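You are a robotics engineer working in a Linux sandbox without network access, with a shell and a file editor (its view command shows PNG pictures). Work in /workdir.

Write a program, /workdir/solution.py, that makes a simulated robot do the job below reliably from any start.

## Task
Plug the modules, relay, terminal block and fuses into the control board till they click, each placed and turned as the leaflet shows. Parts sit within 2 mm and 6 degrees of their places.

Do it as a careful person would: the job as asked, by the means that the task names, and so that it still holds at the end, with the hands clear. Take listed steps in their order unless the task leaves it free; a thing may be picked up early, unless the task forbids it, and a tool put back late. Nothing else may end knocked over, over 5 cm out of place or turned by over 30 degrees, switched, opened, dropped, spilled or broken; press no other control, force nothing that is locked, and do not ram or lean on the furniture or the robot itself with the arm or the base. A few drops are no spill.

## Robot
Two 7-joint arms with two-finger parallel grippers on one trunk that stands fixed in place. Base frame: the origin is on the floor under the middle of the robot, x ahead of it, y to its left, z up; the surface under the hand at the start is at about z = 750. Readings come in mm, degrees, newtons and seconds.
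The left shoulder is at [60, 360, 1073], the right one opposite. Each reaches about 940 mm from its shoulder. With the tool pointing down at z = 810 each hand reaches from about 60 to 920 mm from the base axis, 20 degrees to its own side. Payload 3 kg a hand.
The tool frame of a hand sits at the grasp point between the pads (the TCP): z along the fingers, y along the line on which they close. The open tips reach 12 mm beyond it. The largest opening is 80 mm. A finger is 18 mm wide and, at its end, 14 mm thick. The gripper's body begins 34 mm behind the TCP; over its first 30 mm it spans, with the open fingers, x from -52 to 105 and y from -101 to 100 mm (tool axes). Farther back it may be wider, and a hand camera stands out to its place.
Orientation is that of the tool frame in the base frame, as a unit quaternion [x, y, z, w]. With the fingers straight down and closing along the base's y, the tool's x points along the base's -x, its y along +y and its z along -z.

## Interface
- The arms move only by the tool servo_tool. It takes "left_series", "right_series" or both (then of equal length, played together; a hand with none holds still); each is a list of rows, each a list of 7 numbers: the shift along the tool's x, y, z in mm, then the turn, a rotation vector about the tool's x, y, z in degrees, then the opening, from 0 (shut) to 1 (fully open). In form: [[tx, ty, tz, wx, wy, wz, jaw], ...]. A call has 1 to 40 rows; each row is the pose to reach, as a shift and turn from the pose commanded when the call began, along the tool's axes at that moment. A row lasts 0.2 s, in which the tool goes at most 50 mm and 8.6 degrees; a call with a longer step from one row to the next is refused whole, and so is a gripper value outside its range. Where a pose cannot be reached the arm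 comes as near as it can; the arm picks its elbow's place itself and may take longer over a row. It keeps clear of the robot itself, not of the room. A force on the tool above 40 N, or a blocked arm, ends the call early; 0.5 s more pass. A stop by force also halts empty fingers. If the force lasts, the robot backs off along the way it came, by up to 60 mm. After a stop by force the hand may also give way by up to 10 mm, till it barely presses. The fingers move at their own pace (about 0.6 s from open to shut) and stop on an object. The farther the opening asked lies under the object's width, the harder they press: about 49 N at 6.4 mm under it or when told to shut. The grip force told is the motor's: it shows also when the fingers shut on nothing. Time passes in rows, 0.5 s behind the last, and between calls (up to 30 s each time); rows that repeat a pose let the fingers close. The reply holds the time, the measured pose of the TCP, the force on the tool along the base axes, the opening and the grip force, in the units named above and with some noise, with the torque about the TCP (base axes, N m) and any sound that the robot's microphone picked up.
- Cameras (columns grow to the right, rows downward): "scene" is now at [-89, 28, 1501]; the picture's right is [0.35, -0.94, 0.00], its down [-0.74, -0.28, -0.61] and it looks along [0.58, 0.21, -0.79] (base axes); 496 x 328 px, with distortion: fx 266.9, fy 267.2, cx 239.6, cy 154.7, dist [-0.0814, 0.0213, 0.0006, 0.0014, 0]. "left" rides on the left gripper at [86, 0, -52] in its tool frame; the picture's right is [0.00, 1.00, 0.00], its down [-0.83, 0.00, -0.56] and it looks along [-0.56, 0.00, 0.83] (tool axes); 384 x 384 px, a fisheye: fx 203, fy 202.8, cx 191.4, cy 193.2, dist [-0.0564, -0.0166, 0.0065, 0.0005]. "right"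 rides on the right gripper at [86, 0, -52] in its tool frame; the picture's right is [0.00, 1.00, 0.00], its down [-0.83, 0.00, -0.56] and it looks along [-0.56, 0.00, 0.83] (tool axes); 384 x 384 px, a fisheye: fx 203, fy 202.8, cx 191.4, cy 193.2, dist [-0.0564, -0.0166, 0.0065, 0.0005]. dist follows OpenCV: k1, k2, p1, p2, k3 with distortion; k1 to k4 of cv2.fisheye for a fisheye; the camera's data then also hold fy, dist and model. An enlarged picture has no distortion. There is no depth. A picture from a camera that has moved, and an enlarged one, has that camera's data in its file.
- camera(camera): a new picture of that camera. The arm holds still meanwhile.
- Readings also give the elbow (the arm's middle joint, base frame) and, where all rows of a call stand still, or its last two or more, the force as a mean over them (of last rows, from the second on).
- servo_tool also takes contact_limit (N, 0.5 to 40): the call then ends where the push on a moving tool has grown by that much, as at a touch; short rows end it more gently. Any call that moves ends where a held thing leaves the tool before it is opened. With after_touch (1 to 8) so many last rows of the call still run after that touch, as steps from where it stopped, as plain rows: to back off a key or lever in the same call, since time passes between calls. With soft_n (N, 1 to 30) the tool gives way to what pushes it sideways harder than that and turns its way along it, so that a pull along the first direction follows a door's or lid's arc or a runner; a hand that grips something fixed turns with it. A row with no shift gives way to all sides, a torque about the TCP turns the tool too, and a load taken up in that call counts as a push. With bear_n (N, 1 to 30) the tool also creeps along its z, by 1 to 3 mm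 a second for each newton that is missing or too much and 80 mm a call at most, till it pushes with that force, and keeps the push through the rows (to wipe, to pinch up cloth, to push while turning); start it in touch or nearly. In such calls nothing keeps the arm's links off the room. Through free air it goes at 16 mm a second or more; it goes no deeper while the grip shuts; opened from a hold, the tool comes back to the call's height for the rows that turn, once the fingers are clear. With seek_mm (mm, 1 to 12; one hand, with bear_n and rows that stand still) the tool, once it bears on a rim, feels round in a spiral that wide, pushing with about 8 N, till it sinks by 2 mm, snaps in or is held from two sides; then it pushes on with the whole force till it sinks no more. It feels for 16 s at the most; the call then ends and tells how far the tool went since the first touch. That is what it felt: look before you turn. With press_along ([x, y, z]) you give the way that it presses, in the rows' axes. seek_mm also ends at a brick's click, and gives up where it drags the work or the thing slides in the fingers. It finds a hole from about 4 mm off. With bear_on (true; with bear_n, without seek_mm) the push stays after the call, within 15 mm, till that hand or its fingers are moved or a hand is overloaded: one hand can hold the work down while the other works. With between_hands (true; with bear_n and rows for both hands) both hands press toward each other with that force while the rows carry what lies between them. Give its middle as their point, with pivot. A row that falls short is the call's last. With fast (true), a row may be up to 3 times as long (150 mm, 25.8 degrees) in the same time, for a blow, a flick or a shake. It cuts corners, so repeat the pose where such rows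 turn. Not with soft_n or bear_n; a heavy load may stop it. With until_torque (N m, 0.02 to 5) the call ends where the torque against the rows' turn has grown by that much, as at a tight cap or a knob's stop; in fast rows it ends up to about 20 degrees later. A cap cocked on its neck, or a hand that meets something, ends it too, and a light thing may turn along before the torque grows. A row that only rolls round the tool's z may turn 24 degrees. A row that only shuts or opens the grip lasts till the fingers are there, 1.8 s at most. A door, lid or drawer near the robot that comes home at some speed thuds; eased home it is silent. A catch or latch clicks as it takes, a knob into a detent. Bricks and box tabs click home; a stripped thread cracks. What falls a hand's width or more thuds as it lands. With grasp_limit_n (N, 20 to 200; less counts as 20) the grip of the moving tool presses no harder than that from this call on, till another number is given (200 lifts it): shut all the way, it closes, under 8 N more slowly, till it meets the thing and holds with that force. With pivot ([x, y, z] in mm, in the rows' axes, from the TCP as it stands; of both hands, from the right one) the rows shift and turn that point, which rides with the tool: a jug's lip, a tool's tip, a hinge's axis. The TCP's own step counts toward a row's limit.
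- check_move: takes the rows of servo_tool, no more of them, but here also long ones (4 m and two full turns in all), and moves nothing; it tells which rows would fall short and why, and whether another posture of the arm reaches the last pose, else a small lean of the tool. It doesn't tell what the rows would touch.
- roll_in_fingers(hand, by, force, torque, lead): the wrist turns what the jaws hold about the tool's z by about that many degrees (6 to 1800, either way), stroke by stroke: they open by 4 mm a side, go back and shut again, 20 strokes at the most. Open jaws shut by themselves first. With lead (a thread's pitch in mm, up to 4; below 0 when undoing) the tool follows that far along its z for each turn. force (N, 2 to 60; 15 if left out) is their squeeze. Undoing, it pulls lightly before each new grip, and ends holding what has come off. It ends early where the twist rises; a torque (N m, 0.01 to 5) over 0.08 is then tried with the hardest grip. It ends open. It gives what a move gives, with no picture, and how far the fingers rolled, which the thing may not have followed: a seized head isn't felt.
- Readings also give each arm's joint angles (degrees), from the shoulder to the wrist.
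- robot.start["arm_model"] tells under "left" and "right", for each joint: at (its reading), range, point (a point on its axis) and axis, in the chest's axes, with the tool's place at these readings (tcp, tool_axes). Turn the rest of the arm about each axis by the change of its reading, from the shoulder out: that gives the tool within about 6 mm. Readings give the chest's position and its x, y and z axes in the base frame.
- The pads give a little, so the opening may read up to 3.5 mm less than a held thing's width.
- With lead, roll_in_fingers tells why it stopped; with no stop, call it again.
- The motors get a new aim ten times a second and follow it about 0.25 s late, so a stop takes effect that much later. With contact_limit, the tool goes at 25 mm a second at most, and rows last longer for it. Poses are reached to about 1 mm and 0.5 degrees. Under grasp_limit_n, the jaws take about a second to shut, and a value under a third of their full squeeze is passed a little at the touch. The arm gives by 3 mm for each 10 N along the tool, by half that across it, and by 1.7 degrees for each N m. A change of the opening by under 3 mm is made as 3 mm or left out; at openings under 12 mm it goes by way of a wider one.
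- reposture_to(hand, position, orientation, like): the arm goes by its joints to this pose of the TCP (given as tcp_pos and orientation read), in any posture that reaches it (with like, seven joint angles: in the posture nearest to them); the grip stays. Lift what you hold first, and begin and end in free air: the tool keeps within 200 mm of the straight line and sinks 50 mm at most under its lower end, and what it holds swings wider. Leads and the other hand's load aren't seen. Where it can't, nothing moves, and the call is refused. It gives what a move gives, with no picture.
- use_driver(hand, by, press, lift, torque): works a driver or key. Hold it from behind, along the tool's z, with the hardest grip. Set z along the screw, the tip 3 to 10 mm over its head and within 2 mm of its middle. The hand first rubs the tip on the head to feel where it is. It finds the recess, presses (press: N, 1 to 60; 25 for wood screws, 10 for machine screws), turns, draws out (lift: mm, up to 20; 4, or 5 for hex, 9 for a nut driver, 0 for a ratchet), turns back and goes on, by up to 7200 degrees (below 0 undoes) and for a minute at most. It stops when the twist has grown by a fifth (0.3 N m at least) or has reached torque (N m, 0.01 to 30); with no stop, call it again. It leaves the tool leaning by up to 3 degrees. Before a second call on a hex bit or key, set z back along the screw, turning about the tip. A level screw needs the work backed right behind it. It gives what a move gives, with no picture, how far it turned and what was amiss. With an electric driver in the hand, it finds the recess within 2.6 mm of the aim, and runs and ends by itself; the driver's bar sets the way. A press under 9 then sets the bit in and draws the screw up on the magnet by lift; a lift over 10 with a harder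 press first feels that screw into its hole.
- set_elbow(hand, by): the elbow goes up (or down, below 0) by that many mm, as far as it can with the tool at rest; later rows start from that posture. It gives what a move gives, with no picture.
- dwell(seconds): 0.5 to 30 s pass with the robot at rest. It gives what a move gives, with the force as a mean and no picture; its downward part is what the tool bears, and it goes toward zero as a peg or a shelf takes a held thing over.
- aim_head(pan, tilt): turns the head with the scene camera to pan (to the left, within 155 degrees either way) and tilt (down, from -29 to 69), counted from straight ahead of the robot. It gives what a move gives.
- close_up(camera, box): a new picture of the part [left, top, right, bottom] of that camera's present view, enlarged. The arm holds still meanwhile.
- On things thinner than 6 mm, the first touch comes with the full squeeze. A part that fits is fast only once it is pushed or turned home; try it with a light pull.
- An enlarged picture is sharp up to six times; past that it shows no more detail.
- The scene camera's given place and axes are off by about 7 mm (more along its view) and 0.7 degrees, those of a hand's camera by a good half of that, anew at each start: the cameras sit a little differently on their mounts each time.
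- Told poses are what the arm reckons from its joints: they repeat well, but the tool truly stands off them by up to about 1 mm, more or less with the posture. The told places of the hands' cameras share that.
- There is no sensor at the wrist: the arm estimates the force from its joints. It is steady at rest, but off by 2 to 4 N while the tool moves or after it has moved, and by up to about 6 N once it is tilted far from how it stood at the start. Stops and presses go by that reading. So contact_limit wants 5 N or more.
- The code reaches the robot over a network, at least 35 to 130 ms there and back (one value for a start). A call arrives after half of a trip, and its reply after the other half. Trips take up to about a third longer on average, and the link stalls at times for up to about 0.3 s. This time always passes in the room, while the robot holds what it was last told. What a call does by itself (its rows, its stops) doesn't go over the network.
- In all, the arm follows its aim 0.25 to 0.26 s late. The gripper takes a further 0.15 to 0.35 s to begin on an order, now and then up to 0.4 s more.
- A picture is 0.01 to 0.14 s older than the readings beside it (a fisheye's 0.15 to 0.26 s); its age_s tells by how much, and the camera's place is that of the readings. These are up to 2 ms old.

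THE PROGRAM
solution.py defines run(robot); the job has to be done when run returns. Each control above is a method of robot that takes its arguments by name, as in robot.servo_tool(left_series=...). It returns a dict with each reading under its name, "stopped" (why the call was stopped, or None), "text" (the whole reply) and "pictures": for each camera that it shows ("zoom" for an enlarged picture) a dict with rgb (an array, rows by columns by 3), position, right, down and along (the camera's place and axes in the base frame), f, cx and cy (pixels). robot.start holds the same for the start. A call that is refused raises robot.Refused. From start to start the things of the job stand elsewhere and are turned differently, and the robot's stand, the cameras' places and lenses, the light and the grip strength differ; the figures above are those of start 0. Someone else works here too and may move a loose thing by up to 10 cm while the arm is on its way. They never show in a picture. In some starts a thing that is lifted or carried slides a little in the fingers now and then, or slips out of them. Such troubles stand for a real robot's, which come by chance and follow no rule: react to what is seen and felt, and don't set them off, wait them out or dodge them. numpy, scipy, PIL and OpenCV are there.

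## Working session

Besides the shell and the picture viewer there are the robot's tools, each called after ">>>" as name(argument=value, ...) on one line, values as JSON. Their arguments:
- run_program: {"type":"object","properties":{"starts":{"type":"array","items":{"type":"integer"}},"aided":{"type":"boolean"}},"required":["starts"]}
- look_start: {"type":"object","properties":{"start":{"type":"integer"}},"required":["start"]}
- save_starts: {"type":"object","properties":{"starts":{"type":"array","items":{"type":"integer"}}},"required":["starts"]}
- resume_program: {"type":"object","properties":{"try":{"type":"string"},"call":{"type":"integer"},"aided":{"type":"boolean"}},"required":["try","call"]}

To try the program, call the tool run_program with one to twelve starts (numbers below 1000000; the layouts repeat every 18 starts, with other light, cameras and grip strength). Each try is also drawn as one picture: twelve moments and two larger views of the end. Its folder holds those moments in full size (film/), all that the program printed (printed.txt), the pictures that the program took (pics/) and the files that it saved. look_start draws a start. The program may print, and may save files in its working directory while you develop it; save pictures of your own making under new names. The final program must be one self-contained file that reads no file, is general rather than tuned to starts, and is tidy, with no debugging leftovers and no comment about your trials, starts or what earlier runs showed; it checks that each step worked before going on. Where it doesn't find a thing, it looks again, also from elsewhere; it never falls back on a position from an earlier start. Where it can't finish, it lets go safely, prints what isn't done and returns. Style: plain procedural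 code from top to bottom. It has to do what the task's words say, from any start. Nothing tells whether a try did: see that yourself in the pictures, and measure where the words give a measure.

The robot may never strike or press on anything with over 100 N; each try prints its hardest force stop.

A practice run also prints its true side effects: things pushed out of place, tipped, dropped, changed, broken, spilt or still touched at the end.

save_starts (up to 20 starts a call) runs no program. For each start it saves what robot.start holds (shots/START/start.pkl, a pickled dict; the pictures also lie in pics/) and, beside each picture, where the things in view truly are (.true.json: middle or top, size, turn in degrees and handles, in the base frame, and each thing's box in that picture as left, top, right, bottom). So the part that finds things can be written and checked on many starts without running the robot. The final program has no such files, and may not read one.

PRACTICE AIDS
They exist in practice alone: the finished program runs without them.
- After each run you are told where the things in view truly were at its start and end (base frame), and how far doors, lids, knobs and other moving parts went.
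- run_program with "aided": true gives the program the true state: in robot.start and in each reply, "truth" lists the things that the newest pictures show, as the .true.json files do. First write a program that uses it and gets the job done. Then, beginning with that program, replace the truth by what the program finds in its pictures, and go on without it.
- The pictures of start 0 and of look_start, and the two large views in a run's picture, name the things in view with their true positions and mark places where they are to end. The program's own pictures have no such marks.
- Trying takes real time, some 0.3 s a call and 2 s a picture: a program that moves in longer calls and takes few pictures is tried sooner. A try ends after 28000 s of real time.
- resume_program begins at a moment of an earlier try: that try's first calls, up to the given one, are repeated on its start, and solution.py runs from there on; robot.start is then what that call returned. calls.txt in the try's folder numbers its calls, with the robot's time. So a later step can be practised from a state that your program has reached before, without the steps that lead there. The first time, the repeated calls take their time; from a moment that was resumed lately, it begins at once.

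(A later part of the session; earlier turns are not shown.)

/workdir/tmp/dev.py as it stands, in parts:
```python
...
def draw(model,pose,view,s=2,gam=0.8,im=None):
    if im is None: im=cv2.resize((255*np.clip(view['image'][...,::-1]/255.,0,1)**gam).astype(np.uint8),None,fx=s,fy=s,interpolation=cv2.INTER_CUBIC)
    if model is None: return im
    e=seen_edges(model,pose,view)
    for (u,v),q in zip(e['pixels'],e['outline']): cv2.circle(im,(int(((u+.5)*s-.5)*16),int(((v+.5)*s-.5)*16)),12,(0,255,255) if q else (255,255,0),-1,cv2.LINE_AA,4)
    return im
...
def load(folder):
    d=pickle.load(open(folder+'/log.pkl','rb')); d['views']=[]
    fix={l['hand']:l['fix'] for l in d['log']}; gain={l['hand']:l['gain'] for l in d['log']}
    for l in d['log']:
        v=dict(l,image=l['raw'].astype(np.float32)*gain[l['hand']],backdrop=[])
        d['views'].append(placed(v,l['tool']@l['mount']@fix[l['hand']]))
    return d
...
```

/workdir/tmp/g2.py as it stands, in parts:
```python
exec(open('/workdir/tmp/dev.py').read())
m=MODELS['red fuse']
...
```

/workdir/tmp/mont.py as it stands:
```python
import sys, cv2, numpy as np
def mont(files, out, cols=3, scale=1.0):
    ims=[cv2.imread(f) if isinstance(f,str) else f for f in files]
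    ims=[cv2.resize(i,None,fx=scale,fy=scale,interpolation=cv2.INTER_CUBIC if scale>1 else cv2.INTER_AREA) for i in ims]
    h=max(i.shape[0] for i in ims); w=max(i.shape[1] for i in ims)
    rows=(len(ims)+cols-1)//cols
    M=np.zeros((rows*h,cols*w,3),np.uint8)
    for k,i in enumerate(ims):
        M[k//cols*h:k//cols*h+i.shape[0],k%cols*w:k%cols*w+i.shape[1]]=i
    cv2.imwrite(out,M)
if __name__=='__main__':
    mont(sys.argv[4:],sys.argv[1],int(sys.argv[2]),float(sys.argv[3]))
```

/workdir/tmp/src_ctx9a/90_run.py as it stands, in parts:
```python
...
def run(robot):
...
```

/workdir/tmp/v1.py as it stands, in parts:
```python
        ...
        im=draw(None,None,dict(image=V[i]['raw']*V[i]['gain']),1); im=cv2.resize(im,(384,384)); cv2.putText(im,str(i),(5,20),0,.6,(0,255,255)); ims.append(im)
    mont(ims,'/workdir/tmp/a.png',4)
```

```bash
cd /workdir; head -40 runs/032_start33/said.txt | cut -c1-150; echo; sed -n '/===== green/,$p' runs/032_start32/said.txt | head -50 | cut -c1-150
```

```text
board cost 1.56
survey 2 ['pr', 'te', 'pu', 'pu', 'gr', 'pu', 're', 'bl', 're']
===== in the way None
===== processor 21
plan right move [0.,0.,0.,-12.7] 46.3 [225.7,-126.7,9.7]
locate [0.9,-1.1,-2.2,0.1,0.3,0.3] m1.9 a0.66 low -0.5 tilt 1
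locate [-0.3,-0.1,-0.2,-0.,0.3,0.1] m1.8 a0.63 low -0.6 tilt 0
down [-0.3,-0.5,-0.3,-0.2,0.1,0.3]  None
gap 46.1 46.3
set down [239.4,-115.,13.2] 46.1 False
locate [0.4,-0.1,0.,0.,0.1,0.1] m1.9 a0.63 low -0.6 tilt 0
===== processor 85
plan left plug [0.3,-0.2,0.,-57.] 18.3 [239.4,-114.4,7.4]
locate [-0.9,-0.3,1.,-0.2,0.2,-0.3] m2.1 a0.67 low 0.5 tilt 0
locate [-0.3,-0.1,-0.4,0.1,-0.1,0.1] m2.0 a0.66 low 0.0 tilt 0
plan right move [0.,0.,0.,212.8] 46.3 [239.8,-115.6,8.]
locate [-1.2,-0.1,-0.4,-0.4,0.1,0.1] m1.2 a0.51 low -0.4 tilt 0
locate [0.3,0.,-0.,0.2,0.2,-0.2] m0.8 a0.46 low -0.4 tilt 0
down [0.3,-0.4,-0.,0.,-0.1,0.1]  None
gap 46.1 46.3
set down [239.5,-115.2,13.8] 46.1 False
locate [-1.3,0.6,0.2,0.,-0.3,0.2] m1.1 a0.48 low -0.2 tilt 0
===== processor 140
plan right move [0.,0.,0.,212.7] 46.3 [238.8,-116.4,7.7]
locate [0.3,-0.3,-0.1,-0.1,0.2,0.] m1.3 a0.50 low -0.4 tilt 0
locate [0.3,-0.,0.2,0.2,-0.2,-0.1] m0.9 a0.47 low -0.2 tilt 0
down [0.3,-0.,-0.4,-0.1,0.2,-0.1]  None
gap 46.1 46.3
LOST [239.5,-115.2,27.1] 0.0 False
survey 2 ['pr', 'te', 'pu', 'pu', 'pu', 'gr', 're', 're', 'bl']
===== processor 181
plan right move [0.,0.,0.,10.1] 46.8 [262.5,-134.3,7.2]
locate [1.6,-1.4,-2.8,-0.4,-1.7,0.2] m2.1 a0.66 low -2.4 tilt 172
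locate [-0.3,0.1,-0.1,0.3,-0.1,0.1] m1.8 a0.67 low -2.5 tilt 172
down [-0.5,0.1,1.8,0.6,0.2,-0.] low stop
gap 46.4 46.8
LOST [263.2,-132.8,13.2] 0.4 False
survey 2 ['te', 'pu', 'pu', 'gr', 'pu', 're', 're', 'bl']
survey 4 ['te', 'pu', 'pu', 'gr', 'pu', 're', 're', 'bl']
survey 6 ['te', 'pu', 'pu', 'gr', 're', 'pu', 're', 'bl']

===== green driver 518
plan left move [0.,0.,0.,-166.7] 21.0 [-48.,-77.3,6.9]
locate [-1.3,1.2,0.4,0.5,-0.5,-0.3] m0.5 a0.53 low -0.2 tilt 100
survey 2 ['te', 're', 'gr', 're', 'bl']
===== green driver 538
plan left move [0.,0.,0.,-166.2] 21.0 [-49.2,-77.1,5.5]
locate [-1.9,-0.2,1.8,1.4,-1.9,-1.] m0.3 a0.51 low -0.4 tilt 100
survey 2 ['te', 're', 'gr', 'bl', 're']
===== green driver 572
plan left move [0.,0.,0.,-156.9] 20.3 [-48.4,-77.4,6.7]
locate [-1.6,0.5,0.6,0.3,-0.4,-0.1] m0.2 a0.55 low -0.1 tilt 100
survey 2 ['te', 're', 'gr', 'bl', 're']
===== green driver 606
plan left move [0.,0.,0.,-156.9] 20.3 [-48.5,-77.1,6.7]
locate [-1.9,0.5,0.5,0.4,-0.,-0.1] m0.3 a0.56 low -0.2 tilt 100
survey 2 ['te', 're', 'gr', 'bl', 're']
===== green driver 640
plan left move [0.,0.,0.,-157.] 20.3 [-48.4,-77.2,6.9]
locate [-1.5,0.3,0.3,0.3,0.3,-0.1] m0.2 a0.53 low -0.2 tilt 100
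survey 2 ['te', 're', 'gr', 'bl', 're']
===== green driver 674
plan left move [0.,0.,0.,-156.9] 20.3 [-48.7,-77.1,6.2]
locate [-1.8,0.2,1.,0.1,-0.1,-0.] m0.2 a0.53 low -0.2 tilt 100
survey 2 ['te', 're', 'gr', 'bl', 're']
===== green driver 708
plan left move [0.,0.,0.,-156.9] 20.3 [-48.4,-77.1,6.8]
locate [-1.7,0.5,0.6,0.4,0.2,-0.1] m0.2 a0.56 low -0.1 tilt 100
survey 2 ['te', 're', 'gr', 'bl', 're']
===== green driver 741
plan left move [0.,0.,0.,23.] 20.3 [-48.5,-77.1,6.6]
locate [0.5,0.,0.4,-0.,0.2,-0.1] m2.3 a0.69 low -0.3 tilt 100
locate [-0.2,-0.,0.1,0.2,0.,0.2] m2.2 a0.70 low -0.3 tilt 100
down [0.1,-0.7,1.,-0.,0.,-0.] low stop
gap 20.0 20.3
set down [143.3,-137.4,12.9] 20.0 False
locate [0.2,-0.,0.2,0.2,0.2,-0.6] m2.3 a0.70 low -0.4 tilt 100
===== green driver 788
plan right give [0.1,0.5,0.,202.5] 20.3 [140.1,-129.9,7.]
locate [-2.7,-1.1,0.9,0.1,-0.1,-0.2] m-0.1 a0.45 low 0.4 tilt 100
survey 2 ['te', 're', 'gr', 'bl', 're']
===== green driver 812
plan right give [-0.7,1.6,0.,202.3] 20.3 [140.6,-131.2,5.9]
locate [-1.8,-0.9,1.6,0.7,-1.3,0.3] m-0.1 a0.46 low -0.1 tilt 100
survey 2 ['te', 're', 'gr', 'bl', 're']
===== green driver 846
plan right give [-0.4,1.6,0.,202.3] 20.3 [140.6,-131.3,6.3]
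locate [-1.7,-0.8,1.3,0.7,-1.3,0.] m-0.1 a0.44 low 0.0 tilt 100
survey 2 ['te', 're', 'gr', 'bl', 're']
===== green driver 878
plan right give [-0.6,1.7,0.,202.4] 20.3 [140.6,-131.3,6.2]
```

```bash
cd /workdir && python3 - <<'E'
exec(open('/workdir/tmp/dev.py').read())
ims=[]
def add(run,tag,n,skip=0,hands='lr'):
    V=pickle.load(open(f'runs/{run}/log.pkl','rb'))['log']
    I=[i for i,v in enumerate(V) if (v['tag'] or '').startswith(tag) and v['gap']<70 and 'dist' not in v and (i==0 or V[i-1]['clock']!=v['clock']) and (i+1==len(V) or V[i+1]['clock']!=v['clock'])]
    print(run,[(i,V[i]['hand'][0],round(V[i]['clock'])) for i in I][:24])
    for i in [I[k] for k in n]:
        im=draw(None,None,dict(image=V[i]['raw']*V[i]['gain']),1); im=cv2.resize(im,(384,384)); cv2.putText(im,run[-2:]+':'+str(i),(5,20),0,.6,(0,255,255)); ims.append(im)
add('032_start32','4',[0,7,10,11])
add('032_start33','0',[2,4,6,7,9,10,11,12])
mont(ims,'/workdir/tmp/a.png',4)
E
```

```text
032_start32 [(82, 'l', 525), (99, 'l', 560), (116, 'l', 594), (133, 'l', 628), (152, 'l', 663), (171, 'l', 696), (190, 'l', 730), (209, 'l', 759), (210, 'l', 764), (211, 'l', 788), (212, 'r', 798), (229, 'r', 832), (246, 'r', 864), (263, 'r', 898), (280, 'r', 930), (297, 'r', 961)]
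032_start33 [(40, 'r', 59), (41, 'r', 65), (42, 'r', 85), (43, 'l', 96), (44, 'l', 100), (45, 'r', 116), (46, 'r', 122), (47, 'r', 140), (48, 'r', 146), (49, 'r', 151), (82, 'r', 217), (83, 'r', 222)]Traceback (most recent call last):
  File "<stdin>", line 10, in <module>
  File "<stdin>", line 7, in add
IndexError: list index out of range
```

View /workdir/tmp/a.png

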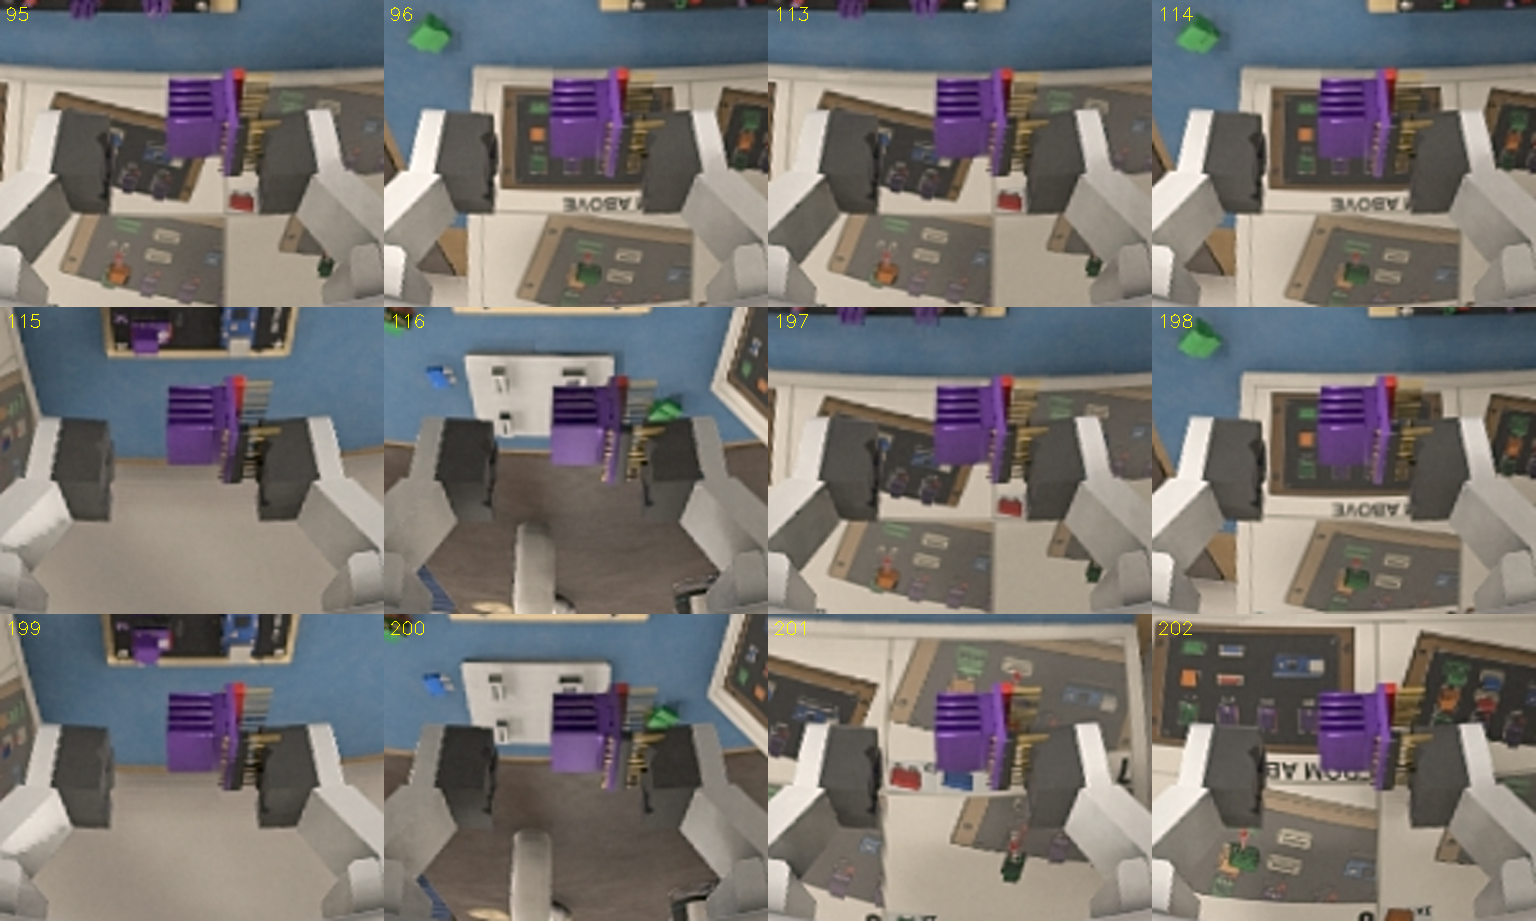

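```bash
cd /workdir && python3 - <<'E'
exec(open('/workdir/tmp/dev.py').read())
ims=[]
def add(run,I):
    V=pickle.load(open(f'runs/{run}/log.pkl','rb'))['log']
    for i in I:
        im=draw(None,None,dict(image=V[i]['raw']*V[i]['gain']),1); im=cv2.resize(im,(384,384)); cv2.putText(im,run[-2:]+':'+str(i),(5,20),0,.6,(0,255,255)); ims.append(im)
add('032_start32',[82,209,212,229])
add('032_start33',[42,44,46,49,82,83,84,85])
mont(ims,'/workdir/tmp/a.png',4)
E
```

```text
(no output)
```

View /workdir/tmp/a.png

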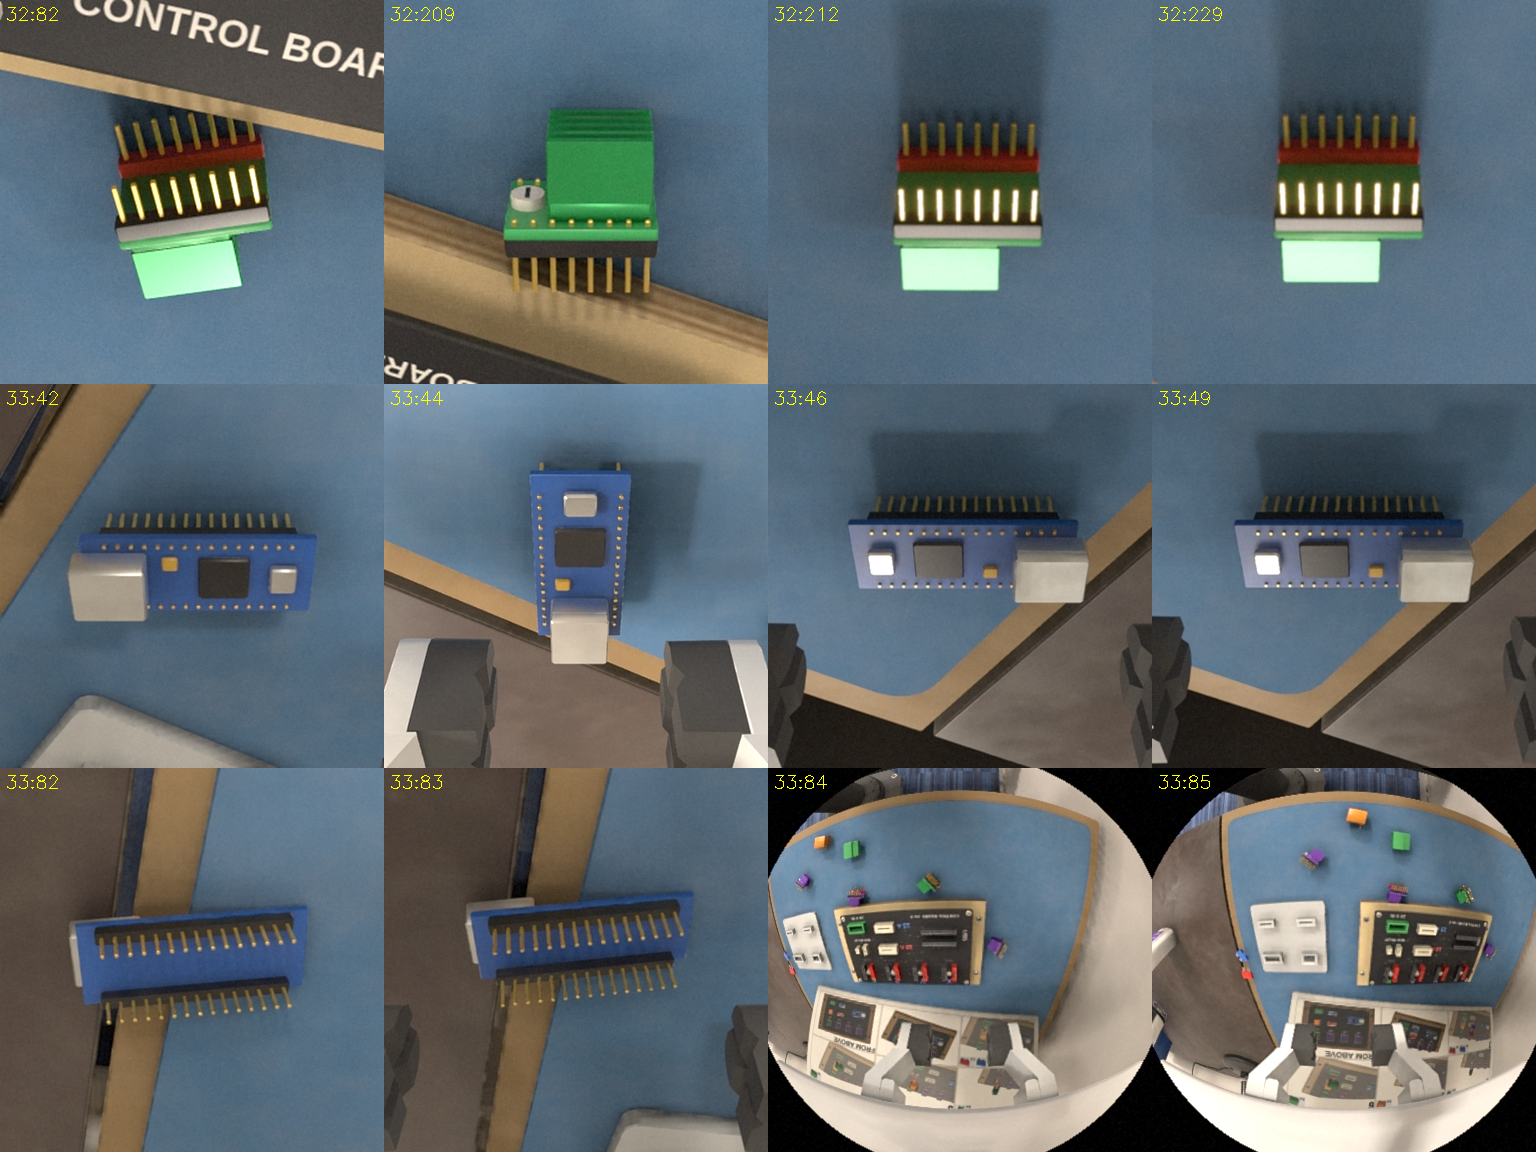

